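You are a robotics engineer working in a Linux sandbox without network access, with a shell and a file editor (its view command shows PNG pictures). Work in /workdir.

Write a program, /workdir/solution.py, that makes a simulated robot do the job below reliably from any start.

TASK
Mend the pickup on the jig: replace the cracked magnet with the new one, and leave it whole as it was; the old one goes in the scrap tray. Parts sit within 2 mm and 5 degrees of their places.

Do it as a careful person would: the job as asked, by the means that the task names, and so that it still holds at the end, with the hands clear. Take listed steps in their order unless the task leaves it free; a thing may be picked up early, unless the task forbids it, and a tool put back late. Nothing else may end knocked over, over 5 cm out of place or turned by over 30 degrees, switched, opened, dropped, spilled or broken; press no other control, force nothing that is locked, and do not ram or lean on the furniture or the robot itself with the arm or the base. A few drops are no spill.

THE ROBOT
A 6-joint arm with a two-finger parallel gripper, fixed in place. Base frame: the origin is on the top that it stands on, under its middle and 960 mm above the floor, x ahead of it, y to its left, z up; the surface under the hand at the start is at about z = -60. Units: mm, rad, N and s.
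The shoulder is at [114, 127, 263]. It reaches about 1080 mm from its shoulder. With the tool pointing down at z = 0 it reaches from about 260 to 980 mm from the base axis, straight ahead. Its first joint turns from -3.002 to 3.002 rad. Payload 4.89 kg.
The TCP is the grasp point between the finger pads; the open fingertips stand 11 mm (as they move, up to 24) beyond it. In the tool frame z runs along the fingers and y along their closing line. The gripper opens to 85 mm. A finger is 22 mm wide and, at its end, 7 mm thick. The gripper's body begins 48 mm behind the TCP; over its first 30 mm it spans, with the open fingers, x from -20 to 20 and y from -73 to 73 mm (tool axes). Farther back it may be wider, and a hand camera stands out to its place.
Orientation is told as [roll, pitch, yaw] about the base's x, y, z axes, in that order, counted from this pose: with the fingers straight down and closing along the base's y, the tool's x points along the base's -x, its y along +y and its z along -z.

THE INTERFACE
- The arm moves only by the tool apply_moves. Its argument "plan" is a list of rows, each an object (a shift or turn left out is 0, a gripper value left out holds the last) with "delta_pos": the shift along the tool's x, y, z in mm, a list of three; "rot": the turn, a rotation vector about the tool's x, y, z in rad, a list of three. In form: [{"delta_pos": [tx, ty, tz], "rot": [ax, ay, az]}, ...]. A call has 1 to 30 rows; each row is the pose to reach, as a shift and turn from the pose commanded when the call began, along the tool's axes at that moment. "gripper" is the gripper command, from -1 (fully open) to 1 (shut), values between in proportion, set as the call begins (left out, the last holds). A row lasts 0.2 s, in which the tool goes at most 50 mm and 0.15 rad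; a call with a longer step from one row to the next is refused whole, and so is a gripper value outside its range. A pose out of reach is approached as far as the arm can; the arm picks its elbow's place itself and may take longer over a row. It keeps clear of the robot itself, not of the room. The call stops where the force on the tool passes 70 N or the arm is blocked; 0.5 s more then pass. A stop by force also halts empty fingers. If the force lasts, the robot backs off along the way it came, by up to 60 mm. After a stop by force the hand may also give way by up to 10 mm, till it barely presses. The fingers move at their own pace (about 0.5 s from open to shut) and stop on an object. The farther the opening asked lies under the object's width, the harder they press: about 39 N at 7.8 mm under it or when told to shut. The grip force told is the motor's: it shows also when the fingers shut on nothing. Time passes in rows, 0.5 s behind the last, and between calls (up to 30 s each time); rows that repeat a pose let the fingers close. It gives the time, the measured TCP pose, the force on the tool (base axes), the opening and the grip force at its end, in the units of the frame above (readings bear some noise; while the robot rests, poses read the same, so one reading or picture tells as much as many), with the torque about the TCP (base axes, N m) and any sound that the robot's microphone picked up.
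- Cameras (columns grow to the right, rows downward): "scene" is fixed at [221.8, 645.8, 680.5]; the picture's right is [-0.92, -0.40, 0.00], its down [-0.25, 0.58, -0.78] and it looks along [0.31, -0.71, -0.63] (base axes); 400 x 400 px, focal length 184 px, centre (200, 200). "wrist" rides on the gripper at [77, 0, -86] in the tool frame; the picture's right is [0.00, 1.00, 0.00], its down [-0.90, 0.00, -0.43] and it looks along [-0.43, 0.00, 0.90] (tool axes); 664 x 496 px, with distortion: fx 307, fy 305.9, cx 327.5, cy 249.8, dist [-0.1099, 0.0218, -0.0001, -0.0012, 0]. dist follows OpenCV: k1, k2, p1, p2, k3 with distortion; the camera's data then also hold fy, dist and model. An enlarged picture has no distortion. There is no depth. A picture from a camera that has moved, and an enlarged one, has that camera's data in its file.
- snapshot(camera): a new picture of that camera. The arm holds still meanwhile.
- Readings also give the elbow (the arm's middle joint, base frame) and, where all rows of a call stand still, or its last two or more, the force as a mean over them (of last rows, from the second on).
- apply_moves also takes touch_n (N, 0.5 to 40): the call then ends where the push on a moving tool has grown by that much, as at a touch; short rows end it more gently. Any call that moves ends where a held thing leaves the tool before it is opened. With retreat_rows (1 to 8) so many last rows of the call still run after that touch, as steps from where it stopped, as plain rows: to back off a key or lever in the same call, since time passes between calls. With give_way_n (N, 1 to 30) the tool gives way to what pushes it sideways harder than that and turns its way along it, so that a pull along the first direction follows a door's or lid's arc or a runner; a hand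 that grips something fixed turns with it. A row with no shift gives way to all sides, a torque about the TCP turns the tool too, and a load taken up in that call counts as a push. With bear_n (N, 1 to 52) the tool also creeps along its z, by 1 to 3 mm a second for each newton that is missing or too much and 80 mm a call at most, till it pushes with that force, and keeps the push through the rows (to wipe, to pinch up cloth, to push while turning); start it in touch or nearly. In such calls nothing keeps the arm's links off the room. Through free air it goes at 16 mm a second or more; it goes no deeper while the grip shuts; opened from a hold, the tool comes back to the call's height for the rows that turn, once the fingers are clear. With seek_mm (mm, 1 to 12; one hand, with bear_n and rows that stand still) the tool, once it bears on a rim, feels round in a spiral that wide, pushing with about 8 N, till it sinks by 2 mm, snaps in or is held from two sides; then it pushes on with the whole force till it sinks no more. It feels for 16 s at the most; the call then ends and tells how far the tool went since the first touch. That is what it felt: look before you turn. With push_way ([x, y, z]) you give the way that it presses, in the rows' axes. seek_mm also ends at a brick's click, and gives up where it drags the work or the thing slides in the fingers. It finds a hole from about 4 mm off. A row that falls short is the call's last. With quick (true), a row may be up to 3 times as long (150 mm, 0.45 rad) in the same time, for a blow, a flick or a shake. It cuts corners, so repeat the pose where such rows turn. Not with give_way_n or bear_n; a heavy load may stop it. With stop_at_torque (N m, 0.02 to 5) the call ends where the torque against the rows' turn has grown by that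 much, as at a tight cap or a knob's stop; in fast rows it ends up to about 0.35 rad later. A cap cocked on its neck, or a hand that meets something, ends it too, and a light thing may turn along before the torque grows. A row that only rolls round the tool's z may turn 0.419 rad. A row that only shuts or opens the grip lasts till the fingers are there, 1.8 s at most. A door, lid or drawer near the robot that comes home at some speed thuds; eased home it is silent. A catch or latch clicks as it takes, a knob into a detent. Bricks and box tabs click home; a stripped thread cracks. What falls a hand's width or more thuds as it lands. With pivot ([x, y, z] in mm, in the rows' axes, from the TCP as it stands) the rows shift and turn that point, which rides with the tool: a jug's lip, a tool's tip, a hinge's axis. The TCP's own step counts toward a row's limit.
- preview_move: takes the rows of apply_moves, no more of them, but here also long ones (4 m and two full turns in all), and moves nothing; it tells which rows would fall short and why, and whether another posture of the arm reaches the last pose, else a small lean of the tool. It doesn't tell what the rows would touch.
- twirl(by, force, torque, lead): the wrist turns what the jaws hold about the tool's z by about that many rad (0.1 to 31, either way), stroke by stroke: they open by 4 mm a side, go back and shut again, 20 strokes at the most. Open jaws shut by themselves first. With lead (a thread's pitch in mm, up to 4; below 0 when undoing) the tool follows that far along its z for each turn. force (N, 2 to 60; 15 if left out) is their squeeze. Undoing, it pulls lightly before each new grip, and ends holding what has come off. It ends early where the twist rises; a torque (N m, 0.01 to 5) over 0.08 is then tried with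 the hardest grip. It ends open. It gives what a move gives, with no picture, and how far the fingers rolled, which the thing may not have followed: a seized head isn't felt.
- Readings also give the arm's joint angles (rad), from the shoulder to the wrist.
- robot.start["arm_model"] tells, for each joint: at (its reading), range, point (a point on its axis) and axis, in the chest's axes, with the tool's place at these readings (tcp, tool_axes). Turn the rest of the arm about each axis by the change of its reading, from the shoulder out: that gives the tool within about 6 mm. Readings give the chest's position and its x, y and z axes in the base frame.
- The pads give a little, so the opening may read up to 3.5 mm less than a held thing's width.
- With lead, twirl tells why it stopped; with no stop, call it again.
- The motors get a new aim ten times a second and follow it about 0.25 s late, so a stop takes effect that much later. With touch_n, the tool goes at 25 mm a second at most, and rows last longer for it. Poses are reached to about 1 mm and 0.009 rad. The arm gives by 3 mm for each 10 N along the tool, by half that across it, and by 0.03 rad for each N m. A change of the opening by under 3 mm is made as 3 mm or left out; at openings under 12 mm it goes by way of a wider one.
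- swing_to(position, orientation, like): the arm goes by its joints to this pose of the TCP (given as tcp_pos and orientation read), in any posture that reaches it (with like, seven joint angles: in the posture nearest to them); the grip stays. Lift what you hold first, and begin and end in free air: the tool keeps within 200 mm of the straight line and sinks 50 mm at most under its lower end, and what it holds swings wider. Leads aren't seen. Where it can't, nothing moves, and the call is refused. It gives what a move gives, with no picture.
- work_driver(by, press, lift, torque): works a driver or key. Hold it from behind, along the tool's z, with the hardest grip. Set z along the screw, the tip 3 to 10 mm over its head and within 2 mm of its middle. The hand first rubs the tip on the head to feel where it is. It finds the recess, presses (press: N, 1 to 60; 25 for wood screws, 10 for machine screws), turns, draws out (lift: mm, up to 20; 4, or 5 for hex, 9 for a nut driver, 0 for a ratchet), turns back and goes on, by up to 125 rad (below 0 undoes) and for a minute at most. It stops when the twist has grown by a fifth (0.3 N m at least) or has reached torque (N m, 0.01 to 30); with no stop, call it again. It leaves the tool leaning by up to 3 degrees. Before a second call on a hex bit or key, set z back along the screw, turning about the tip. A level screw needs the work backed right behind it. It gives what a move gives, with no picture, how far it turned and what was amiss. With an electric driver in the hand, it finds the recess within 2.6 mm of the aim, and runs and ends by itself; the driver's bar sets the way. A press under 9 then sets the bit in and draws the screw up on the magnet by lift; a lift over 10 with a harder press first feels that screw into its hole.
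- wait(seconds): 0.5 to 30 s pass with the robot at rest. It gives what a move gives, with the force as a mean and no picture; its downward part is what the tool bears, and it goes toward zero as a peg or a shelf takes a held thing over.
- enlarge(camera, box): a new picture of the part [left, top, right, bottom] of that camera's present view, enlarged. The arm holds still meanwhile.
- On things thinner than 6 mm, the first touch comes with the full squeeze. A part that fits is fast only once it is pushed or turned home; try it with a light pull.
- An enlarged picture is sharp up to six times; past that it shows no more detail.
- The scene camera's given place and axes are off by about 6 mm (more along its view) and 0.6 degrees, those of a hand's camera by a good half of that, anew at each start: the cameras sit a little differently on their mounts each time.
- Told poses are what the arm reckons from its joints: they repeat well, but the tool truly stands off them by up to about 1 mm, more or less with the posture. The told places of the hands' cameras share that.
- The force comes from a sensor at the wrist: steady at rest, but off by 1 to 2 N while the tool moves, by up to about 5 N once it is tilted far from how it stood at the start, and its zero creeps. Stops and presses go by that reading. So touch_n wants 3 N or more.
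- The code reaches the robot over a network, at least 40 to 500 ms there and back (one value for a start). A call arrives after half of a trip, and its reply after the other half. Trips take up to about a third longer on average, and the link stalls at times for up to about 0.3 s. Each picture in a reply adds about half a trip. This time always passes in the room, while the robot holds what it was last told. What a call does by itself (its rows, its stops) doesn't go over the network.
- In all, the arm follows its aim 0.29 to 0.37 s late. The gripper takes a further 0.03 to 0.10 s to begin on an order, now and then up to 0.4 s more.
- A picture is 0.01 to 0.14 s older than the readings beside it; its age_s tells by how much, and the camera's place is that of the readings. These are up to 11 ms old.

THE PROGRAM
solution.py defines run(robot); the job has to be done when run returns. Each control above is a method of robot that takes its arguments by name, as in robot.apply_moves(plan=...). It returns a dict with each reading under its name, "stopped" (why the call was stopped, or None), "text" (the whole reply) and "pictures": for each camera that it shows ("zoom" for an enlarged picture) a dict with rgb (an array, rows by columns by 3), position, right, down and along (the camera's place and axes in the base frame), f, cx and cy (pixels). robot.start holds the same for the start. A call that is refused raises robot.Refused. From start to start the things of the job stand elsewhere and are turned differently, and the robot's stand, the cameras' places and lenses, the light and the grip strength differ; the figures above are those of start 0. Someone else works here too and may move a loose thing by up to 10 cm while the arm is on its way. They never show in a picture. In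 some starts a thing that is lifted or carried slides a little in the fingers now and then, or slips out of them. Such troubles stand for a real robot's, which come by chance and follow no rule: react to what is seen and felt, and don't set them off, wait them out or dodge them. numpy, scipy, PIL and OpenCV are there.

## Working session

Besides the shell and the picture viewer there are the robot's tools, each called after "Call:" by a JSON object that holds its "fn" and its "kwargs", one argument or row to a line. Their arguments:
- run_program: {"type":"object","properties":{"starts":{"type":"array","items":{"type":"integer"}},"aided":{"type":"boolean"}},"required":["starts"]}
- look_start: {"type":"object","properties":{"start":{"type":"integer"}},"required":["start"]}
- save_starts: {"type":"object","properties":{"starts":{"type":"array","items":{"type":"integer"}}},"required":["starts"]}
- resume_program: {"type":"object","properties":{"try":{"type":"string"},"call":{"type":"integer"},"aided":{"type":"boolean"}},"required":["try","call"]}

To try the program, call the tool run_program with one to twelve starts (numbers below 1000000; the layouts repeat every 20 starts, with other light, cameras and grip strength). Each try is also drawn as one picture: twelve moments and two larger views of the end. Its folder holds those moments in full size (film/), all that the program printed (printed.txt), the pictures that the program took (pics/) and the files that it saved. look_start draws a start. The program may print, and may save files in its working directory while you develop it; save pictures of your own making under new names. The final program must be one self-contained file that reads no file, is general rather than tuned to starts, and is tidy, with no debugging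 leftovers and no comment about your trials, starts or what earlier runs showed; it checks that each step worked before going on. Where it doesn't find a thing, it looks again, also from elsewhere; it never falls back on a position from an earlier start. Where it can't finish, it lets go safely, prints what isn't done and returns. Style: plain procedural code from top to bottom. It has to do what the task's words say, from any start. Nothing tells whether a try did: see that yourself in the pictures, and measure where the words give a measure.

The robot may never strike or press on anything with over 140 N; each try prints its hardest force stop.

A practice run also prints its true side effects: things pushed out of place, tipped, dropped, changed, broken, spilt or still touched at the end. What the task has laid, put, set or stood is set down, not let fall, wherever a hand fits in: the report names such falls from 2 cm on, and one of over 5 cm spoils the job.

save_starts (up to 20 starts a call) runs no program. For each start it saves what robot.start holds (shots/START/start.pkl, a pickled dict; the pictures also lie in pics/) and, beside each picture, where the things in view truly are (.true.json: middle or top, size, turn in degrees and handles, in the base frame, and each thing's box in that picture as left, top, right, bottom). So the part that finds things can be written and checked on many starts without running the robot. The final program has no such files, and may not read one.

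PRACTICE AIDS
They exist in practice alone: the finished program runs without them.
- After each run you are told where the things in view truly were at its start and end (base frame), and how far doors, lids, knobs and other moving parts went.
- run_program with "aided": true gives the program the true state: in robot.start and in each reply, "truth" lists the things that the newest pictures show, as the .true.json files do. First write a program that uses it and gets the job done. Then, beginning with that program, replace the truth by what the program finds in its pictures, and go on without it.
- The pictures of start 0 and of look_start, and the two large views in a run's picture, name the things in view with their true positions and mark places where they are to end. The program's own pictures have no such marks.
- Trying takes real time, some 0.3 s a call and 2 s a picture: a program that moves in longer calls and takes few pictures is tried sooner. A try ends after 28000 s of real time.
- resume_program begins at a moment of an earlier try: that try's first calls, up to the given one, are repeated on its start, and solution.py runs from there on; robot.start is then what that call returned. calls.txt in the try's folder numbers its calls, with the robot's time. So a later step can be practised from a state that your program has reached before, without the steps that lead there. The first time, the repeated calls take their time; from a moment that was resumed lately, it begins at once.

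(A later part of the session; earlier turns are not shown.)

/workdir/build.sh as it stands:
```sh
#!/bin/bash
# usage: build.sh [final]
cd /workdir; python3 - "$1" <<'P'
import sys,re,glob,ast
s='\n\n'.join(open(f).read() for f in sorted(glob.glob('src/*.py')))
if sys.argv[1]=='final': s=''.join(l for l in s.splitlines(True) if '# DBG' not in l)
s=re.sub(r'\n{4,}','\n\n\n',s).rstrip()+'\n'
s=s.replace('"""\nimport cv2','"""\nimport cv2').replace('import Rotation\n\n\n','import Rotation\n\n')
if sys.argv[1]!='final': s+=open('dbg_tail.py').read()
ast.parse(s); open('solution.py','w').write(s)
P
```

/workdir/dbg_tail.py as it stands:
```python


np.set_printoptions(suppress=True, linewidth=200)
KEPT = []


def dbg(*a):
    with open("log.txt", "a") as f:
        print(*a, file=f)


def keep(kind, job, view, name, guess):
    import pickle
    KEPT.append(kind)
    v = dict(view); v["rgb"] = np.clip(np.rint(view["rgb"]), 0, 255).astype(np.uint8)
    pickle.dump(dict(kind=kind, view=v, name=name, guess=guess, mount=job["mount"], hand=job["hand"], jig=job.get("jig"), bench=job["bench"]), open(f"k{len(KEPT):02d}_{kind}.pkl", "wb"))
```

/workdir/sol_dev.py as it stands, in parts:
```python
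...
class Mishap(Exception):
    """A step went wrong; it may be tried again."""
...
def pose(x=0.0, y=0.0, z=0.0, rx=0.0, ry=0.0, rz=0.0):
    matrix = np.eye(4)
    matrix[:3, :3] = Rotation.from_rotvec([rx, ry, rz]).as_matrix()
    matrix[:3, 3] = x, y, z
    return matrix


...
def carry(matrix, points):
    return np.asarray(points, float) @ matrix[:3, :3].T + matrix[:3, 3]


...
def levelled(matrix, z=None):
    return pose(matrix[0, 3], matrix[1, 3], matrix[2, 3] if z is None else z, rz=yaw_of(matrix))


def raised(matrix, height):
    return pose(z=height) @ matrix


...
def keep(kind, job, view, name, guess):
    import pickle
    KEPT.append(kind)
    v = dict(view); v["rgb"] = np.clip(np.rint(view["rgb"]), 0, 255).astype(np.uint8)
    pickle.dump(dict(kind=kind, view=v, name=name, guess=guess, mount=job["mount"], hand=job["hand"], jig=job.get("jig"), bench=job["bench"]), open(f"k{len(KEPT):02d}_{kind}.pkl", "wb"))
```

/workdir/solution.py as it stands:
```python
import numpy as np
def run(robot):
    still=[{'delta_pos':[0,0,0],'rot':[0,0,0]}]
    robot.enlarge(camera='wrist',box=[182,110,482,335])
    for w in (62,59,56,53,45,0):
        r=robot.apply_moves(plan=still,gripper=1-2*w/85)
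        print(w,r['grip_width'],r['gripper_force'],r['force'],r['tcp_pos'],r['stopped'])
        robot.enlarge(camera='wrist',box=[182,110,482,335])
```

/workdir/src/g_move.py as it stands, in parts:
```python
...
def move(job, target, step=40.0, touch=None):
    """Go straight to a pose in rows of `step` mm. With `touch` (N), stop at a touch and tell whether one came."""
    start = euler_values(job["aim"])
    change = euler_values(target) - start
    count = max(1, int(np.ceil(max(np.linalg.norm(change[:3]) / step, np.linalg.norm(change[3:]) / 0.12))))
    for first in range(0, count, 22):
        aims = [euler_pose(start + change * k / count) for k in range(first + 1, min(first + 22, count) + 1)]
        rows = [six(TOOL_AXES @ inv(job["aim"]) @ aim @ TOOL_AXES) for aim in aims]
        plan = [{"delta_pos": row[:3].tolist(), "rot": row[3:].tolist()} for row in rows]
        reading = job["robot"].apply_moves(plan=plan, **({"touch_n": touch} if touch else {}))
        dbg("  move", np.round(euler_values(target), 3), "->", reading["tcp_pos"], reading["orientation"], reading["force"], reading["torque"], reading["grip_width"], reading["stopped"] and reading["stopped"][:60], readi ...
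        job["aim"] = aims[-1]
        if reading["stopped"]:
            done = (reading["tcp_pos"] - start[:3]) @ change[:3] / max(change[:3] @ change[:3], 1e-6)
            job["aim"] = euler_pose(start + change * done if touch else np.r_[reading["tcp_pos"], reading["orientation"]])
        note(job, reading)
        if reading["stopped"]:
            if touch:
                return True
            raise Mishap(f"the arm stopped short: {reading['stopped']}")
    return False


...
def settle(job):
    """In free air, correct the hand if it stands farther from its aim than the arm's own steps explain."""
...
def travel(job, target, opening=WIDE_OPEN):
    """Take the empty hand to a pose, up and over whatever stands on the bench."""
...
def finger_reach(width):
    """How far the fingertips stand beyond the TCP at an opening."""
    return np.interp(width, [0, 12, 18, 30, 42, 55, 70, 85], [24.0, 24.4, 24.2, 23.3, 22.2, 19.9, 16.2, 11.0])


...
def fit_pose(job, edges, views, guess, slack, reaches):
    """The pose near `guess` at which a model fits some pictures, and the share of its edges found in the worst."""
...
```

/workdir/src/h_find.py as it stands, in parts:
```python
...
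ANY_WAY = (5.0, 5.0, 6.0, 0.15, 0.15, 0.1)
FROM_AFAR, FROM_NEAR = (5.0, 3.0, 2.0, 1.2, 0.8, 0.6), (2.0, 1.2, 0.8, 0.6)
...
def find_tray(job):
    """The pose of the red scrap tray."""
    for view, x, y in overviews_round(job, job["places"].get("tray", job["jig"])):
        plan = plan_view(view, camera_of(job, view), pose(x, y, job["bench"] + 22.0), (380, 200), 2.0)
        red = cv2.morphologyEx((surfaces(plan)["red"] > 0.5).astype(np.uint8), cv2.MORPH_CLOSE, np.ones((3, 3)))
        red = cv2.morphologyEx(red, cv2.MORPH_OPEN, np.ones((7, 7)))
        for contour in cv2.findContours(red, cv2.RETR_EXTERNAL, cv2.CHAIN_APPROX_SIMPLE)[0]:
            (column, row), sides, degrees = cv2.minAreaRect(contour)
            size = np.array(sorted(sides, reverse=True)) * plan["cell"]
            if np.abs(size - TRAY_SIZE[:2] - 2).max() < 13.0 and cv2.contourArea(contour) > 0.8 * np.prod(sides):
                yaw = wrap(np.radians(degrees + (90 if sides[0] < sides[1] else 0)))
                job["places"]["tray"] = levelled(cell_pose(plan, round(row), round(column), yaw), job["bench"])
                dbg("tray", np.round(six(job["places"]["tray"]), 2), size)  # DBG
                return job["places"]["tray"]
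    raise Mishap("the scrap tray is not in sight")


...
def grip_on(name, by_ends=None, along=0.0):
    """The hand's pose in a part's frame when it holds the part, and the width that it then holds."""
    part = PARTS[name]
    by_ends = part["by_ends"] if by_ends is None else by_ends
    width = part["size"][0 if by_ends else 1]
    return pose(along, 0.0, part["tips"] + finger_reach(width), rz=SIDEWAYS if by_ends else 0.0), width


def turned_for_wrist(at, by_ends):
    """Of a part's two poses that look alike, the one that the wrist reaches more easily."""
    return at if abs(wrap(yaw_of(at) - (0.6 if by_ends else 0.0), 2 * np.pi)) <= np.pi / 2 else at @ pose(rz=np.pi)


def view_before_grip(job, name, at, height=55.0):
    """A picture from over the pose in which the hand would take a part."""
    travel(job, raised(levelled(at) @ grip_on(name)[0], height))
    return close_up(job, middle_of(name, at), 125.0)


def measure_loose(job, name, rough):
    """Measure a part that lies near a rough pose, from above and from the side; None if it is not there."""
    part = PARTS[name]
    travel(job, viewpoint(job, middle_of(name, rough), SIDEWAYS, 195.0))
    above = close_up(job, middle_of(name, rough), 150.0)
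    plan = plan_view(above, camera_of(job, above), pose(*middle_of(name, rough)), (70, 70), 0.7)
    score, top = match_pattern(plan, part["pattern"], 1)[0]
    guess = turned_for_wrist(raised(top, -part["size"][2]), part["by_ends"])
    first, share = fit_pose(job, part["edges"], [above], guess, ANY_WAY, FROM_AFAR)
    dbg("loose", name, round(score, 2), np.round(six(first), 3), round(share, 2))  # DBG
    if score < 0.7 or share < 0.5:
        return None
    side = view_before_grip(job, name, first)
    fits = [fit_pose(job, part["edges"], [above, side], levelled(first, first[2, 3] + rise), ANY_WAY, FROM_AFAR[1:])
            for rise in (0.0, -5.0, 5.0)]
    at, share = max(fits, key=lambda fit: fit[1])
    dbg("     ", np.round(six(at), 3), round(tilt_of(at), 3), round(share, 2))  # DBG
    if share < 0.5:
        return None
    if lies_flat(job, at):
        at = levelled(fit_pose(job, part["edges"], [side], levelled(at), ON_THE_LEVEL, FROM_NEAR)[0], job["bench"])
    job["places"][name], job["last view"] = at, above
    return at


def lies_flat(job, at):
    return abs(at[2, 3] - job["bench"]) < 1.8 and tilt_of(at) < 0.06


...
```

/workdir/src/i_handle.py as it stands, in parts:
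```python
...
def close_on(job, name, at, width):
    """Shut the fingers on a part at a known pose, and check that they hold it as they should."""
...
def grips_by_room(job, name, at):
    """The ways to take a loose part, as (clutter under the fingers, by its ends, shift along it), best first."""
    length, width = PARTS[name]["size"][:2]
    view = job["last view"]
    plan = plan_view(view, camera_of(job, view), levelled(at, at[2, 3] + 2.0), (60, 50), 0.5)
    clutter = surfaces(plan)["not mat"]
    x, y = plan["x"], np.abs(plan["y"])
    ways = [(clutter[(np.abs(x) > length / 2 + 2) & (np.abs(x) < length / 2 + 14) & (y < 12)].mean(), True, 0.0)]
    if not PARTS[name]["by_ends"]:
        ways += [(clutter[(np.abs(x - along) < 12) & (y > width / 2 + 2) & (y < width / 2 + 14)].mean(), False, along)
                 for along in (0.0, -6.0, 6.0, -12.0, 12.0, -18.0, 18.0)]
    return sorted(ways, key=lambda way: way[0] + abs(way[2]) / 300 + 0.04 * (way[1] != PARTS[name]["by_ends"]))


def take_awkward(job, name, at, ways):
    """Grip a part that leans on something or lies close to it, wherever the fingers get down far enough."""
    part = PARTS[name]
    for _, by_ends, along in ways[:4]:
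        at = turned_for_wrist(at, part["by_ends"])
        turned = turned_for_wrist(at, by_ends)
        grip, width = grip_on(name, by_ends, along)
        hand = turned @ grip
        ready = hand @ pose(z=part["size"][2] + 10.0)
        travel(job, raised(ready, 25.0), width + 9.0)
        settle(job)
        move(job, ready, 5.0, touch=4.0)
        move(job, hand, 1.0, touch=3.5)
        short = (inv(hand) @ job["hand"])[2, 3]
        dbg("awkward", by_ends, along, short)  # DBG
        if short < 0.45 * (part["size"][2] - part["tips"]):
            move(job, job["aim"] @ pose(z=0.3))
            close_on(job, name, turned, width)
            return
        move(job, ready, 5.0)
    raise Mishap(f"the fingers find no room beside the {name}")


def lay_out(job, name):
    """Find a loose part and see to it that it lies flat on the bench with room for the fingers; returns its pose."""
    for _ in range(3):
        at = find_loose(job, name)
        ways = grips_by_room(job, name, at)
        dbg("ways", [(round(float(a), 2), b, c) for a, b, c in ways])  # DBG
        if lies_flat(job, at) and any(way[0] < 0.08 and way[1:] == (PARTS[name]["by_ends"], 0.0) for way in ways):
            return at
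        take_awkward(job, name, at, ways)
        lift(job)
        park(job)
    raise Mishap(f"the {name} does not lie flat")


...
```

View /workdir/m.png

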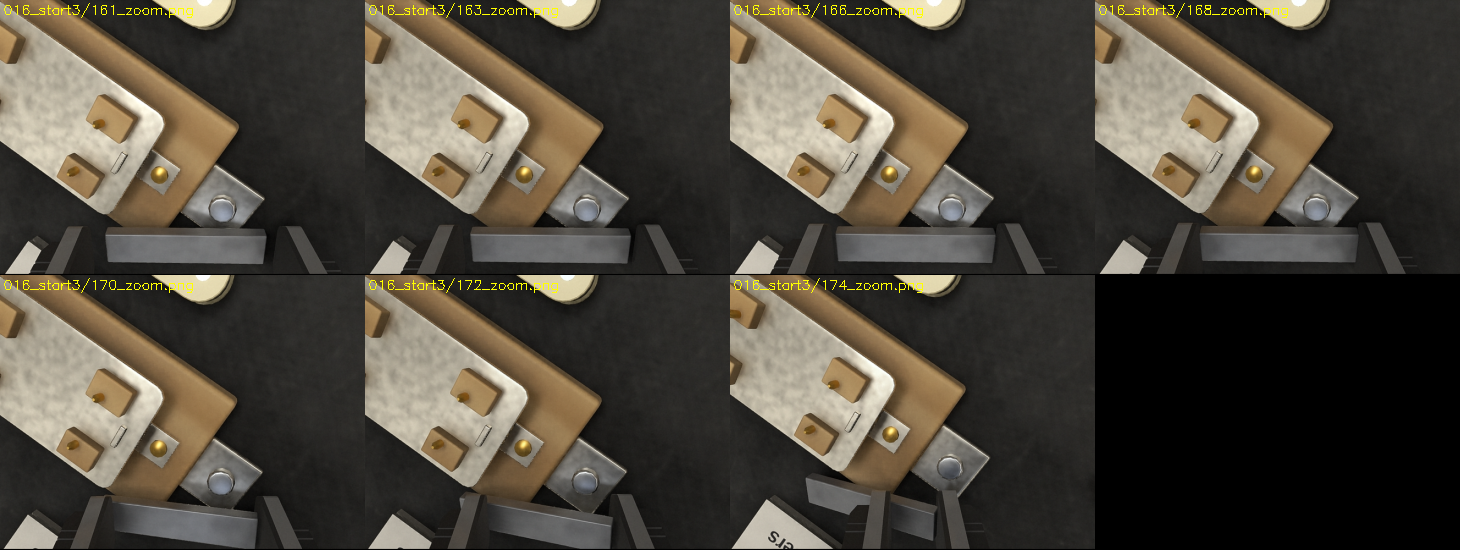

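```bash
cd /workdir; python3 - <<'P'
s=open('src/g_move.py').read()
s=s.replace('''        plan = [{"delta_pos": row[:3].tolist(), "rot": row[3:].tolist()} for row in rows]
''','''        plan = [{"delta_pos": row[:3].tolist(), "rot": row[3:].tolist()} for row in rows]
        if step > 4.0 and not touch:
            plan += plan[-1:] * 4    # the arm lags, and has to stand still for a picture
''')
open('src/g_move.py','w').write(s)

s=open('src/h_find.py').read()
s=s.replace('''            if np.abs(size - TRAY_SIZE[:2] - 2).max() < 13.0 and''','''            if np.abs(size - TRAY_SIZE[:2] - 8.0).max() < 18.0 and''')
s=s.replace('''def view_before_grip(job, name, at, height=55.0):
    """A picture from over the pose in which the hand would take a part."""
    travel(job, raised(levelled(at) @ grip_on(name)[0], height))''','''def view_before_grip(job, name, at, height=55.0, by_ends=None):
    """A picture from over the pose in which the hand would take a part."""
    travel(job, raised(levelled(at) @ grip_on(name, by_ends)[0], height))''')
s=s.replace('''    side = view_before_grip(job, name, first)
    fits = [fit_pose(job, part["edges"], [above, side], levelled(first, first[2, 3] + rise), ANY_WAY, FROM_AFAR[1:])
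            for rise in (0.0, -5.0, 5.0)]
    at, share = max(fits, key=lambda fit: fit[1])
''','''    views = [above] + [view_before_grip(job, name, turned_for_wrist(first, by_ends), by_ends=by_ends)
                       for by_ends in (not part["by_ends"], part["by_ends"])]
    fits = [fit_pose(job, part["edges"], views, levelled(first, first[2, 3] + rise), ANY_WAY, FROM_AFAR)
            for rise in (0.0, -6.0, 6.0)]
    at, share = max(fits, key=lambda fit: fit[1])
    for v in views: keep("loose", job, v, name, at)  # DBG
''').replace('fit_pose(job, part["edges"], [side], levelled(at)','fit_pose(job, part["edges"], views[-1:], levelled(at)')
open('src/h_find.py','w').write(s)

s=open('src/i_handle.py').read()
a=s.index('def take_awkward'); b=s.index('def lay_out')
s=s[:a]+'''def grip_depth(name, at, hand, width):
    """How far, on average, the pad that reaches less far would cover the face of a part."""
    size = np.array(PARTS[name]["size"])
    depths = []
    for side in (-0.5, 0.5):
        tips = carry(inv(at) @ hand, [(x, side * width, -finger_reach(width)) for x in np.linspace(-11, 11, 23)])
        tips = tips[(np.abs(tips[:, :2]) < size[:2] / 2 + 2.5).all(1)]
        depths.append(np.clip(size[2] - tips[:, 2], 0.0, size[2]).sum() / max(len(tips), 12))
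    return min(depths)


def take_awkward(job, name, at, ways):
    """Grip a part that leans on something or lies close to it, wherever the fingers get down far enough."""
    part = PARTS[name]
    for _, by_ends, along in ways:
        turned = turned_for_wrist(at, by_ends)
        grip, width = grip_on(name, by_ends, along)
        if by_ends:
            hand = turned @ grip
        else:
            hand = levelled(turned @ pose(along)) @ grip_on(name, by_ends)[0]
        advance = finger_reach(width) - finger_reach(width + 9.0)
        ready = hand @ pose(z=part["size"][2] + 12.0)
        travel(job, raised(ready, 25.0), width + 9.0)
        settle(job)
        if not move(job, ready, 5.0, touch=4.0):
            move(job, hand @ pose(z=-advance - part["tips"]), 1.0, touch=3.5)
            move(job, job["aim"] @ pose(z=advance + 0.3))
        depth = grip_depth(name, turned, job["hand"], width)
        dbg("awkward", by_ends, along, depth)  # DBG
        if depth > 0.55 * part["size"][2]:
            close_on(job, name, turned, width)
            return
        move(job, job["aim"] @ pose(z=part["size"][2] + 12.0), 5.0)
    raise Mishap(f"the fingers find no room beside the {name}")


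'''+s[b:]
s=s.replace('''    return sorted(ways, key=lambda way: way[0] + abs(way[2]) / 300 + 0.04 * (way[1] != PARTS[name]["by_ends"]))''',
'''
    def cost(way):
        unusual = way[1] != PARTS[name]["by_ends"]
        return way[0] + abs(way[2]) / 300 + 0.3 * way[2] * at[2, 0] / -6.0 + unusual * (0.04 if lies_flat(job, at) else 1.0)

    return sorted(ways, key=cost)''')
open('src/i_handle.py','w').write(s)
P
./build.sh
```

```text
(no output)
```

Call:
{"fn": "run_program", "kwargs": {
  "starts": [3,4,6,7,8,9,10,11,12,17]
}}

```text
start 3: the program ran to its end; ended at 509 s after 277 calls; force stops 0; side effects: none; picture: runs/017_start3/film.png
truly, at the start (base frame, mm): new magnet middle [619.0, 92.0, -50.0], turned 32.0 degrees; pickup cover middle [555.0, 110.0, -30.0], turned 180.0 degrees; hum scrap top [390.0, 99.0, -56.0], turned -166.0 degrees; scrap tray middle [390.0, 99.0, -46.0], turned -166.0 degrees; magnet rest middle [705.0, 150.0, -53.0], turned 180.0 degrees; pickup chart middle [655.0, -18.0, -32.0], turned 180.0 degrees
truly, at the end (base frame, mm): pickup cover middle [555.0, 110.0, -30.0], turned 180.0 degrees; cracked magnet middle [391.0, 98.0, -53.0], turned -166.0 degrees; hum scrap top [390.0, 99.0, -56.0], turned -166.0 degrees; pickup chart middle [655.0, -18.0, -32.0], turned 180.0 degrees; magnet rest middle [705.0, 150.0, -53.0], turned 180.0 degrees; scrap tray middle [390.0, 99.0, -46.0], turned -166.0 degrees; sponge middle [540.0, -150.0, -44.0]; rewound cream pickup middle [701.0, -163.0, -51.0], turned 174.0 degrees; maple offcut middle [360.0, -170.0, -50.0], turned 180.0 degrees; open tin of wax middle [480.0, -290.0, -52.0], turned 180.0 degrees
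truly, parts that move: tone knob turns from 0 (shut) to 280 (open) degrees: 140 at the start, 140 to 140 on the way, 140 at the end; volume knob turns from 0 (shut) to 280 (open) degrees: 140 at the start, 140 to 140 on the way, 140 at the end; temperature dial turns from 0 (shut) to 180 (open) degrees: 0 at the start, 0 to 0 on the way, 0 at the end
Done: the new magnet is in the closed pickup and the cracked one is in the scrap tray.

start 4: the program ran to its end; ended at 506 s after 259 calls; force stops 0; side effects: none; picture: runs/017_start4/film.png
truly, at the start (base frame, mm): new magnet middle [811.0, 187.0, -55.0], turned 108.0 degrees; pickup cover middle [655.0, 160.0, -30.0], turned 180.0 degrees; hum scrap top [418.0, 134.0, -56.0], turned 162.0 degrees; scrap tray middle [418.0, 134.0, -46.0], turned 162.0 degrees
truly, at the end (base frame, mm): pickup cover middle [655.0, 160.0, -30.0], turned 180.0 degrees; cracked magnet middle [417.0, 135.0, -53.0], turned 163.0 degrees; hum scrap top [418.0, 134.0, -56.0], turned 162.0 degrees; pickup chart middle [755.0, 31.0, -32.0], turned 180.0 degrees; magnet rest middle [830.0, 153.0, -53.0], turned -150.0 degrees; scrap tray middle [418.0, 134.0, -46.0], turned 162.0 degrees; sponge middle [640.0, -100.0, -44.0]; rewound cream pickup middle [801.0, -113.0, -51.0], turned 174.0 degrees; maple offcut middle [460.0, -120.0, -50.0], turned 180.0 degrees
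truly, parts that move: tone knob turns from 0 (shut) to 280 (open) degrees: 140 at the start, 140 to 140 on the way, 140 at the end; volume knob turns from 0 (shut) to 280 (open) degrees: 140 at the start, 140 to 140 on the way, 140 at the end
Done: the new magnet is in the closed pickup and the cracked one is in the scrap tray.

start 6: the program ran to its end; ended at 578 s after 337 calls; force stops 0; side effects: none; picture: runs/017_start6/film.png
truly, at the start (base frame, mm): new magnet middle [638.0, 297.0, -57.0], turned -150.0 degrees; pickup cover middle [605.0, 210.0, -30.0], turned 180.0 degrees; hum scrap top [445.0, 173.0, -56.0], turned -154.0 degrees
truly, at the end (base frame, mm): pickup cover middle [605.0, 210.0, -30.0], turned 180.0 degrees; cracked magnet middle [445.0, 172.0, -53.0], turned -155.0 degrees; hum scrap top [445.0, 173.0, -56.0], turned -154.0 degrees; pickup chart middle [705.0, 82.0, -32.0], turned 180.0 degrees; magnet rest middle [755.0, 250.0, -53.0], turned 180.0 degrees; scrap tray middle [445.0, 173.0, -46.0], turned -154.0 degrees; sponge middle [590.0, -50.0, -44.0]; rewound cream pickup middle [751.0, -63.0, -51.0], turned 174.0 degrees; maple offcut middle [410.0, -70.0, -50.0], turned 180.0 degrees; open tin of wax middle [530.0, -190.0, -52.0], turned 180.0 degrees
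truly, parts that move: tone knob turns from 0 (shut) to 280 (open) degrees: 140 at the start, 140 to 140 on the way, 140 at the end; volume knob turns from 0 (shut) to 280 (open) degrees: 140 at the start, 140 to 140 on the way, 140 at the end; temperature dial turns from 0 (shut) to 180 (open) degrees: 0 at the start, 0 to 0 on the way, 0 at the end; pickup switch turns from -24 (shut) to 24 (open) degrees: 0 at the start, 0 to 0 on the way, 0 at the end
Trying to click the cover on: the cover does not go into its seat.
Done: the new magnet is in the closed pickup and the cracked one is in the scrap tray.

start 7: the program ran to its end; ended at 586 s after 266 calls; force stops 0; side effects: none; picture: runs/017_start7/film.png
truly, at the start (base frame, mm): new magnet middle [664.0, 297.0, -53.0], turned 142.0 degrees; pickup cover middle [555.0, 260.0, -30.0], turned 180.0 degrees; hum scrap top [387.0, 178.0, -56.0], turned 176.0 degrees; scrap tray middle [387.0, 178.0, -46.0], turned 176.0 degrees; magnet rest middle [694.0, 318.0, -53.0], turned -164.0 degrees; pickup chart middle [655.0, 132.0, -32.0], turned 180.0 degrees; sponge middle [540.0, 0.0, -44.0]
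truly, at the end (base frame, mm): pickup cover middle [555.0, 260.0, -30.0], turned -180.0 degrees; cracked magnet middle [387.0, 177.0, -53.0], turned 176.0 degrees; hum scrap top [387.0, 178.0, -56.0], turned 176.0 degrees; pickup chart middle [655.0, 132.0, -32.0], turned 180.0 degrees; magnet rest middle [694.0, 318.0, -53.0], turned -164.0 degrees; scrap tray middle [387.0, 178.0, -46.0], turned 176.0 degrees; sponge middle [540.0, 0.0, -44.0]; rewound cream pickup middle [701.0, -13.0, -51.0], turned 174.0 degrees; maple offcut middle [360.0, -20.0, -50.0], turned 180.0 degrees; open tin of wax middle [480.0, -140.0, -52.0], turned 180.0 degrees
truly, parts that move: tone knob turns from 0 (shut) to 280 (open) degrees: 140 at the start, 140 to 140 on the way, 140 at the end; volume knob turns from 0 (shut) to 280 (open) degrees: 140 at the start, 140 to 140 on the way, 140 at the end
Done: the new magnet is in the closed pickup and the cracked one is in the scrap tray.

start 8: the program ran to its end; ended at 526 s after 311 calls; force stops 0; side effects: none; picture: runs/017_start8/film.png
truly, at the start (base frame, mm): new magnet middle [813.0, 276.0, -57.0], turned -88.0 degrees; pickup cover middle [755.0, 210.0, -30.0], turned 180.0 degrees; hum scrap top [523.0, 132.0, -56.0], turned -160.0 degrees
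truly, at the end (base frame, mm): pickup cover middle [755.0, 210.0, -30.0], turned 179.0 degrees; hum scrap top [523.0, 132.0, -56.0], turned -160.0 degrees; pickup chart middle [855.0, 81.0, -32.0], turned 180.0 degrees; magnet rest middle [905.0, 250.0, -53.0], turned 180.0 degrees; scrap tray middle [523.0, 132.0, -46.0], turned -160.0 degrees; sponge middle [740.0, -50.0, -44.0]; rewound cream pickup middle [901.0, -63.0, -51.0], turned 174.0 degrees; maple offcut middle [560.0, -70.0, -50.0], turned 180.0 degrees
truly, parts that move: tone knob turns from 0 (shut) to 280 (open) degrees: 140 at the start, 140 to 140 on the way, 140 at the end; volume knob turns from 0 (shut) to 280 (open) degrees: 140 at the start, 140 to 140 on the way, 140 at the end
Done: the new magnet is in the closed pickup and the cracked one is in the scrap tray.

start 9: the program ran to its end; ended at 675 s after 356 calls; force stops 0; side effects: none; picture: runs/017_start9/film.png
truly, at the start (base frame, mm): new magnet middle [603.0, 254.0, -57.0], turned -40.0 degrees; pickup cover middle [655.0, 160.0, -30.0], turned 180.0 degrees; hum scrap top [415.0, 44.0, -56.0], turned 165.0 degrees; open tin of wax middle [580.0, -240.0, -52.0], turned 180.0 degrees; masking tape middle [460.0, -340.0, -47.0], turned 180.0 degrees; sponge middle [640.0, -100.0, -44.0]; maple offcut middle [460.0, -120.0, -50.0], turned 180.0 degrees; rewound cream pickup middle [801.0, -113.0, -51.0], turned 174.0 degrees; scrap tray middle [415.0, 44.0, -46.0], turned 165.0 degrees; pickup chart middle [755.0, 32.0, -32.0], turned 180.0 degrees
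truly, at the end (base frame, mm): pickup cover middle [655.0, 160.0, -30.0], turned 180.0 degrees; cracked magnet middle [414.0, 45.0, -53.0], turned 164.0 degrees; hum scrap top [415.0, 44.0, -56.0], turned 165.0 degrees; pickup chart middle [755.0, 32.0, -32.0], turned 180.0 degrees; magnet rest middle [805.0, 200.0, -53.0], turned 180.0 degrees; sponge middle [640.0, -100.0, -44.0]; scrap tray middle [415.0, 44.0, -46.0], turned 165.0 degrees; rewound cream pickup middle [801.0, -113.0, -51.0], turned 174.0 degrees; maple offcut middle [460.0, -120.0, -50.0], turned 180.0 degrees; open tin of wax middle [580.0, -240.0, -52.0], turned 180.0 degrees
truly, parts that move: tone knob turns from 0 (shut) to 280 (open) degrees: 140 at the start, 140 to 140 on the way, 140 at the end; volume knob turns from 0 (shut) to 280 (open) degrees: 140 at the start, 140 to 140 on the way, 140 at the end
Trying to take the cover off: the cover left the fingers.
Trying to take the black coil off: the black coil left the fingers.
While letting go: the arm stopped short: stopped in row 3: the held thing left the tool; the commanded pose is now the measured one.
Trying to take the black coil off: the fingers did not get hold of the black coil.
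Done: the new magnet is in the closed pickup and the cracked one is in the scrap tray.

start 10: the program ran to its end; ended at 643 s after 312 calls; force stops 0; side effects: none; picture: runs/017_start10/film.png
truly, at the start (base frame, mm): new magnet middle [570.0, 298.0, -57.0], turned 45.0 degrees; pickup cover middle [605.0, 210.0, -30.0], turned 180.0 degrees; hum scrap top [434.0, 227.0, -56.0], turned 152.0 degrees; pickup chart middle [705.0, 82.0, -32.0], turned 180.0 degrees; sponge middle [590.0, -50.0, -44.0]; rewound cream pickup middle [751.0, -63.0, -51.0], turned 174.0 degrees; magnet rest middle [755.0, 250.0, -53.0], turned 180.0 degrees; scrap tray middle [434.0, 227.0, -46.0], turned 152.0 degrees; maple offcut middle [410.0, -70.0, -50.0], turned 180.0 degrees; open tin of wax middle [530.0, -190.0, -52.0], turned 180.0 degrees; solder reel middle [860.0, -140.0, -45.0], turned 180.0 degrees
truly, at the end (base frame, mm): new magnet middle [494.0, 142.0, -57.0], turned -1.0 degrees; black coil middle [525.0, 112.0, -54.0], turned -180.0 degrees; cream coil middle [650.0, 264.0, -54.0], turned -180.0 degrees; pickup cover middle [842.0, 221.0, -51.0], turned 180.0 degrees; cracked magnet middle [434.0, 226.0, -53.0], turned 152.0 degrees; hum scrap top [434.0, 227.0, -56.0], turned 152.0 degrees; scrap tray middle [434.0, 227.0, -46.0], turned 152.0 degrees; pickup chart middle [705.0, 82.0, -32.0], turned 180.0 degrees; sponge middle [590.0, -50.0, -44.0]; magnet rest middle [755.0, 250.0, -53.0], turned 180.0 degrees; maple offcut middle [410.0, -70.0, -50.0], turned 180.0 degrees; rewound cream pickup middle [751.0, -63.0, -51.0], turned 174.0 degrees; open tin of wax middle [530.0, -190.0, -52.0], turned 180.0 degrees
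truly, parts that move: tone knob turns from 0 (shut) to 280 (open) degrees: 140 at the start, 140 to 140 on the way, 140 at the end; volume knob turns from 0 (shut) to 280 (open) degrees: 140 at the start, 140 to 140 on the way, 140 at the end; pickup switch turns from -24 (shut) to 24 (open) degrees: 0 at the start, 0 to 0 on the way, 0 at the end; temperature dial turns from 0 (shut) to 180 (open) degrees: 0 at the start, 0 to 0 on the way, 0 at the end
Trying to find the pickup, the new magnet and the tray: the new magnet is not in sight.
Trying to put the new magnet in: the new magnet does not go into its seat.
Trying to put the new magnet in: the new magnet is not in sight.
Trying to put the new magnet in: the new magnet left the fingers.
Not done: put the new magnet in; put the black coil back; put the cream coil back; click the cover on.

start 11: the program ran to its end; ended at 503 s after 247 calls; force stops 0; side effects: none; picture: runs/017_start11/film.png
truly, at the start (base frame, mm): new magnet middle [757.0, 314.0, -57.0], turned 52.0 degrees; pickup cover middle [755.0, 210.0, -30.0], turned 180.0 degrees; hum scrap top [531.0, 166.0, -56.0], turned -148.0 degrees; maple offcut middle [560.0, -70.0, -50.0], turned 180.0 degrees; masking tape middle [560.0, -290.0, -47.0], turned 180.0 degrees; open tin of wax middle [680.0, -190.0, -52.0], turned 180.0 degrees; sponge middle [740.0, -50.0, -44.0]; scrap tray middle [531.0, 166.0, -46.0], turned -148.0 degrees
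truly, at the end (base frame, mm): pickup cover middle [755.0, 210.0, -30.0], turned 180.0 degrees; cracked magnet middle [531.0, 167.0, -53.0], turned -148.0 degrees; hum scrap top [532.0, 166.0, -56.0], turned -148.0 degrees; pickup chart middle [855.0, 81.0, -32.0], turned 180.0 degrees; magnet rest middle [905.0, 250.0, -53.0], turned 180.0 degrees; scrap tray middle [532.0, 166.0, -46.0], turned -148.0 degrees; sponge middle [740.0, -50.0, -44.0]; rewound cream pickup middle [901.0, -63.0, -51.0], turned 174.0 degrees; maple offcut middle [560.0, -70.0, -50.0], turned 180.0 degrees
truly, parts that move: tone knob turns from 0 (shut) to 280 (open) degrees: 140 at the start, 140 to 140 on the way, 140 at the end
Done: the new magnet is in the closed pickup and the cracked one is in the scrap tray.

start 12: the program ran to its end; ended at 530 s after 291 calls; force stops 0; side effects: none; picture: runs/017_start12/film.png
truly, at the start (base frame, mm): new magnet middle [555.0, -19.0, -57.0], turned 97.0 degrees; pickup cover middle [705.0, 60.0, -30.0], turned 180.0 degrees; hum scrap top [455.0, 94.0, -56.0], turned -167.0 degrees; scrap tray middle [455.0, 94.0, -46.0], turned -167.0 degrees
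truly, at the end (base frame, mm): pickup cover middle [705.0, 60.0, -30.0], turned -180.0 degrees; hum scrap top [455.0, 94.0, -56.0], turned -167.0 degrees; pickup chart middle [805.0, -69.0, -32.0], turned 180.0 degrees; magnet rest middle [855.0, 100.0, -53.0], turned 180.0 degrees; scrap tray middle [455.0, 94.0, -46.0], turned -167.0 degrees; sponge middle [690.0, -200.0, -44.0]; rewound cream pickup middle [851.0, -213.0, -51.0], turned 174.0 degrees; maple offcut middle [510.0, -220.0, -50.0], turned 180.0 degrees
truly, parts that move: tone knob turns from 0 (shut) to 280 (open) degrees: 140 at the start, 140 to 140 on the way, 140 at the end; volume knob turns from 0 (shut) to 280 (open) degrees: 140 at the start, 140 to 140 on the way, 140 at the end; pickup switch turns from -24 (shut) to 24 (open) degrees: 0 at the start, 0 to 0 on the way, 0 at the end
Trying to put the cream coil back: the cream coil is not in sight.
Done: the new magnet is in the closed pickup and the cracked one is in the scrap tray.

start 17: the program ran to its end; ended at 594 s after 266 calls; force stops 0; side effects: none; picture: runs/017_start17/film.png
truly, at the start (base frame, mm): new magnet middle [685.0, 125.0, -54.0], turned -116.0 degrees; pickup cover middle [755.0, 110.0, -30.0], turned 180.0 degrees; hum scrap top [497.0, 141.0, -56.0], turned -178.0 degrees; scrap tray middle [497.0, 141.0, -46.0], turned -178.0 degrees; maple offcut middle [560.0, -170.0, -50.0], turned 180.0 degrees; sponge middle [740.0, -150.0, -44.0]; pickup chart middle [855.0, -19.0, -32.0], turned 180.0 degrees
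truly, at the end (base frame, mm): new magnet middle [636.0, 154.0, -57.0], turned -179.0 degrees; black coil middle [892.0, 101.0, -54.0], turned 180.0 degrees; cream coil middle [772.0, 166.0, -54.0], turned -180.0 degrees; pickup cover middle [631.0, 52.0, -51.0], turned -180.0 degrees; cracked magnet middle [496.0, 142.0, -53.0], turned -177.0 degrees; hum scrap top [497.0, 141.0, -56.0], turned -178.0 degrees; pickup chart middle [855.0, -19.0, -32.0], turned 180.0 degrees; magnet rest middle [905.0, 150.0, -53.0], turned 180.0 degrees; sponge middle [740.0, -150.0, -44.0]; rewound cream pickup middle [901.0, -163.0, -51.0], turned 174.0 degrees; scrap tray middle [497.0, 141.0, -46.0], turned -178.0 degrees; tone knob middle [1163.0, 7.0, -4.0], turned to 140.0 degrees (shut 0.0, open 280.0); maple offcut middle [560.0, -170.0, -50.0], turned 180.0 degrees; solder reel middle [1010.0, -241.0, -45.0], turned 180.0 degrees
truly, parts that move: tone knob turns from 0 (shut) to 280 (open) degrees: 140 at the start, 140 to 140 on the way, 140 at the end; volume knob turns from 0 (shut) to 280 (open) degrees: 140 at the start, 140 to 140 on the way, 140 at the end
Trying to put the new magnet in: the new magnet is not in sight.
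Trying to put the new magnet in: the fingers did not get hold of the new magnet.
Trying to put the new magnet in: the new magnet is not in sight.
Not done: put the new magnet in; put the black coil back; put the cream coil back; click the cover on.
```

```bash
cd /workdir; r=runs/017_start; echo "### 9"; awk '/take the cover off/{f=1} /cracked magnet in the/{f=0} f' ${r}9/log.txt | cut -c1-215 | sed 's/  */ /g' | grep -v "^ways" | awk '!/^ move/ || $0 !~ / 85\.[0-9] None/' | head -70
```

```text
### 9
===== take the cover off
 move [654.107 84.167 242.945 0. 0.15 -1.571] -> [653.9, 84.1, 242.9] [0.002, 0.15, -1.567] [0.4, 0.5, -0.8] [-0.07, 0.08, 0.01] 84.8 None 70.4 []
 move [654.463 160.318 17.483 0. 0. -0.015] -> [654.0, 160.4, 17.7] [0.003, -0.002, -0.016] [1.0, -0.2, 1.0] [0.04, 0.15, 0.01] 84.8 None 75.1 []
seated cover [ 0.337 -0.336 -0. 0. 0. -0.002] 0.77 free [ 0.254 -0.33 -0.317 -0.001 0.007 -0. ] 0.85
 move [654.795 159.977 9.483 0. 0. -0.016] -> [654.2, 160.4, 9.4] [0.003, -0.002, -0.016] [0.6, 0.0, 0.6] [0.01, 0.11, 0.03] 50.8 None 78.7 []
 move [654.795 159.977 -12.517 0. 0. -0.016] -> [654.3, 160.4, -12.7] [0.003, -0.002, -0.016] [0.7, -0.7, 0.7] [0.12, 0.12, 0.06] 50.8 None 81.8 []
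held cover [ 0.138 0.2 -0.364 0. 0.006 0.001] 0.82 tight [ 0.136 0.142 -0.018 -0. 0. -0.001] 0.63
 move [654.795 159.977 -3.517 0. 0. -0.016] -> [654.7, 160.6, -3.5] [0.003, -0.002, -0.016] [0.3, -0.3, -0.5] [0.04, 0.06, 0.02] 40.8 None 86.0 []
 move [654.795 159.977 9.383 0. 0. -0.016] -> [654.7, 160.5, 9.4] [0.003, -0.002, -0.016] [0.0, 0.0, 0.4] [0.01, 0.0, 0.01] 1.6 stopped in row 6: the held thing left the tool; the commande 87.5 []
 move [654.7 160.5 25.1 0.003 -0.002 -0.016] -> [654.5, 160.5, 25.2] [0.003, -0.002, -0.016] [0.4, -0.8, 0.2] [0.12, 0.09, 0.01] 0.0 None 89.5 []
===== take the cover off
seated cover [ 0.787 0.27 0. -0. -0. -0.007] 0.78 free [ 0.258 0.31 0.825 -0.001 0.007 -0.012] 0.85
 move [655.586 160.234 9.483 -0. -0. -0.024] -> [655.8, 160.1, 9.9] [0.0, 0.0, -0.021] [0.4, -0.4, 0.4] [0.05, 0.1, 0.02] 51.2 None 103.8 []
 move [655.586 160.234 -12.517 -0. -0. -0.024] -> [655.5, 160.3, -12.5] [0.0, 0.002, -0.021] [1.0, 0.4, 0.9] [-0.03, 0.13, 0.02] 51.2 None 106.8 []
held cover [-0.616 -0.407 0.966 -0.001 0.004 -0.009] 0.76 tight [ 0.217 -0.404 0.03 0. -0.003 0. ] 0.57
 move [655.586 160.234 -3.517 -0. -0. -0.024] -> [655.6, 160.2, -3.9] [0.0, 0.002, -0.021] [0.0, -0.3, 0.1] [0.06, 0.04, 0.02] 40.4 None 111.1 []
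 move [655.586 160.234 10.183 -0. -0. -0.024] -> [655.6, 160.1, 9.8] [0.0, 0.0, -0.021] [0.0, -0.9, -0.7] [0.13, 0.01, -0.01] 40.4 None 113.1 []
 move [529.39 162.237 9.8 0.002 0. -0.012] -> [529.6, 162.2, 10.0] [0.002, -0.003, -0.012] [0.1, 0.1, 0.3] [0.02, 0.04, 0.04] 40.4 None 116.2 []
 move [529.39 162.237 -28.2 0.002 0. -0.012] -> [529.6, 162.6, -28.2] [0.002, -0.003, -0.012] [0.0, 1.0, 0.1] [-0.14, 0.02, 0.02] 40.4 None 119.0 []
 move [529.39 162.237 -38.2 0.002 0. -0.012] -> [529.4, 162.4, -34.6] [0.002, -0.002, -0.012] [0.3, -0.1, 1.1] [0.03, 0.05, 0.02] 40.4 stopped in row 10: the force on the tool changed by as much 121.6 [
set down cover [529.48 162.17 -59.9 0. 0. -0.01] -1.3999998622880057
 move [529.39 162.237 -8.6 0.002 0. -0.012] -> [528.9, 161.9, -8.3] [0.002, -0.002, -0.012] [0.4, 0.6, -0.8] [-0.07, 0.07, -0.02] 49.2 None 125.5 []
===== take the cream coil off
 move [529.39 162.237 25.1 0.002 0. -0.012] -> [529.1, 161.8, 24.9] [0.002, -0.002, -0.012] [0.0, -0.2, 0.1] [0.03, 0.0, -0.01] 49.2 None 127.3 []
seated cream coil [ 0.145 -0.945 -0. 0. 0. -0.013] 0.95 free [ 0.123 -0.742 -0.262 0.03 -0.005 -0.003] 0.98
 move [654.454 149.973 0.383 -0. 0. -1.598] -> [654.2, 150.3, 0.4] [0.0, 0.005, -1.597] [-0.2, 0.6, 0.6] [-0.09, -0.02, 0.01] 76.4 None 147.2 []
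 move [654.454 149.973 -14.617 -0. 0. -1.598] -> [654.4, 150.3, -14.4] [0.0, 0.005, -1.597] [0.5, 0.3, 0.4] [-0.05, 0.08, 0.01] 76.4 None 149.7 []
held cream coil [-0.128 -0.165 -0.498 0.013 -0.002 0.007] 1.0 tight [-0.112 0.021 -0.033 0.001 -0. 0.007] 1.0
 move [654.454 149.973 -5.617 -0. 0. -1.598] -> [654.4, 150.4, -6.0] [0.0, 0.005, -1.597] [0.1, 0.0, -0.5] [0.01, 0.04, 0.0] 64.8 None 153.9 []
 move [654.454 149.973 3.383 -0. 0. -1.598] -> [654.5, 150.4, 3.6] [0.0, 0.005, -1.597] [-0.2, 0.0, -1.1] [0.01, -0.01, -0.02] 64.8 None 156.0 []
 move [573.524 101.837 3. 0. 0.005 -1.584] -> [573.9, 101.9, 2.7] [0.0, 0.007, -1.588] [0.4, 0.0, -0.2] [0.02, 0.08, 0.04] 64.8 None 158.6 []
 move [573.524 101.837 -35. 0. 0.005 -1.584] -> [573.8, 102.0, -35.4] [0.0, 0.007, -1.588] [-0.4, 0.4, -0.4] [-0.05, -0.03, 0.01] 64.8 None 161.5 []
 move [573.524 101.837 -45. 0. 0.005 -1.584] -> [574.1, 102.2, -39.9] [0.0, 0.007, -1.588] [-0.2, 0.4, 0.5] [-0.03, -0.03, 0.03] 64.8 stopped in row 7: the force on the tool changed by as much a 163.6 []
set down cream coil [573.58 101.51 -59.9 0. 0. -0.01] 0.09999781159721266
 move [573.524 101.837 -20.9 0. 0.005 -1.584] -> [573.7, 102.2, -20.8] [0.0, 0.007, -1.588] [-0.2, -0.1, 0.0] [0.0, -0.02, 0.01] 74.0 None 167.3 []
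===== take the black coil off
 move [573.524 101.837 25.1 0. 0.005 -1.584] -> [573.8, 102.1, 24.9] [0.0, 0.007, -1.588] [-0.3, -0.2, 0.5] [0.03, -0.01, 0.0] 74.0 None 169.3 []
seated black coil [-0.254 -0.659 -0. -0. -0. -0.008] 1.0 free [-0.245 -0.954 -0.282 -0.011 -0.001 -0.007] 1.0
 move [654.339 169.062 0.383 0. -0. -1.594] -> [654.7, 169.2, 0.7] [-0.002, 0.0, -1.592] [0.4, 0.7, -0.1] [-0.08, 0.05, -0.01] 76.0 None 181.6 []
 move [654.339 169.062 -14.617 0. -0. -1.594] -> [654.9, 169.0, -14.7] [-0.002, 0.0, -1.593] [-0.1, 1.2, 0.7] [-0.17, 0.01, 0.04] 76.0 None 184.0 []
held black coil [-0.07 -0.524 -0.106 -0.001 0. 0. ] 1.0 tight [-0.068 -0.439 -0.014 0. -0. 0. ] 1.0
 move [654.339 169.062 -5.617 0. -0. -1.594] -> [654.3, 168.9, -5.8] [-0.002, 0.0, -1.593] [-0.3, 0.5, -0.7] [-0.07, -0.03, -0.01] 64.8 None 188.3 []
 move [654.339 169.062 3.083 0. -0. -1.594] -> [654.5, 169.1, 2.9] [-0.002, 0.0, -1.593] [0.1, 0.1, -1.0] [-0.03, 0.04, -0.03] 64.8 None 190.3 []
 move [573.488 63.957 2.9 -0.002 0. -1.584] -> [573.3, 64.4, 3.0] [0.0, 0.002, -1.583] [0.6, 0.7, -0.2] [-0.07, 0.12, 0.01] 64.8 None 193.4 []
 move [573.488 63.957 -35.1 -0.002 0. -1.584] -> [573.6, 64.4, -25.0] [0.0, 0.002, -1.585] [-0.4, -0.1, 1.7] [0.04, 0.02, 0.03] 0.0 stopped in row 8: the held thing left the tool; the commande 195.9 []
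 move [573.488 63.957 25.1 -0.002 0. -1.584] -> [573.4, 64.5, -8.9] [0.0, 0.002, -1.585] [-0.5, 0.1, -0.6] [-0.02, -0.07, 0.01] 0.0 stopped in row 3: the held thing left the tool; the commande 197.0 []
 move [573.4 64.5 25.1 0. 0.002 -1.585] -> [573.0, 64.3, 25.1] [0.0, 0.002, -1.585] [-0.1, -0.6, 0.3] [0.1, 0.01, -0.01] 0.0 None 199.4 []
===== take the black coil off
seated black coil [ 0.25 1.62 -0. -0. 0. 0.017] 0.26 free [ 1.16 1.259 -1.446 0.01 -0.011 0.015] 0.28
loose black coil 0.92 [573.805 64.599 -60.164 -0.003 0.013 -0.014] 1.0
 [573.776 64.627 -59.557 0.007 0.016 -0.015] 0.018 0.47
seek black coil 0.82 [574.43 68.25 -48.9 0. 0. -0.03]
seek black coil 0.62 [553.18 68.25 -48.9 0. 0. 0.03]
seek black coil 0.62 [594.43 67. -48.9 0. 0. -0.1 ]
seek black coil 0.86 [575.68 68.25 -48.9 0. 0. -0.03]
loose black coil 0.93 [573.389 64.678 -60.338 -0.004 0.003 -0.014] 1.0
 [573.467 64.988 -59.206 0.024 -0.004 -0.017] 0.024 0.75
 move [573.199 64.791 -25.417 0. 0. -1.587] -> [572.8, 64.9, -25.5] [0.0, -0.002, -1.588] [1.1, -0.1, 0.7] [0.02, 0.15, 0.04] 76.4 None 253.9 []
 move [573.199 64.791 -40.417 0. 0. -1.587] -> [573.0, 64.4, -40.2] [0.0, -0.002, -1.588] [-0.1, 0.9, 0.5] [-0.13, -0.01, 0.02] 76.4 None 256.4 []
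 move [573.199 64.791 25.1 0. 0. -1.587] -> [572.8, 64.9, 25.2] [-0.004, 0.0, -1.588] [-0.4, -0.3, 0.1] [0.03, -0.06, 0.0] 75.2 None 263.1 []
===== take the black coil off
seated black coil [ 0.156 1.738 -0. -0. 0. 0.019] 0.26 free [ 0.983 0.731 -2.611 0.013 -0.051 0.037] 0.24
loose black coil 0.55 [585.108 40.769 -59.924 0.008 -0.001 0.615] 0.04
seek black coil 0.82 [525.7 -5.21 -48.9 0. 0. 0.24]
seek black coil 0.64 [505.7 -6.46 -48.9 0. 0. 0.1 ]
seek black coil 0.63 [545.7 1.04 -48.9 0. 0. 0.24]
seek black coil 0.65 [524.45 -3.96 -48.9 0. 0. 0.24]
seek black coil 0.63 [560.7 4.79 -48.9 0. 0. 0.1 ]
seek black coil 0.57 [566.95 33.54 -48.9 0. 0. 0.52]
seek black coil 0.58 [584.45 169.79 -48.9 0. 0. -0.45]
```

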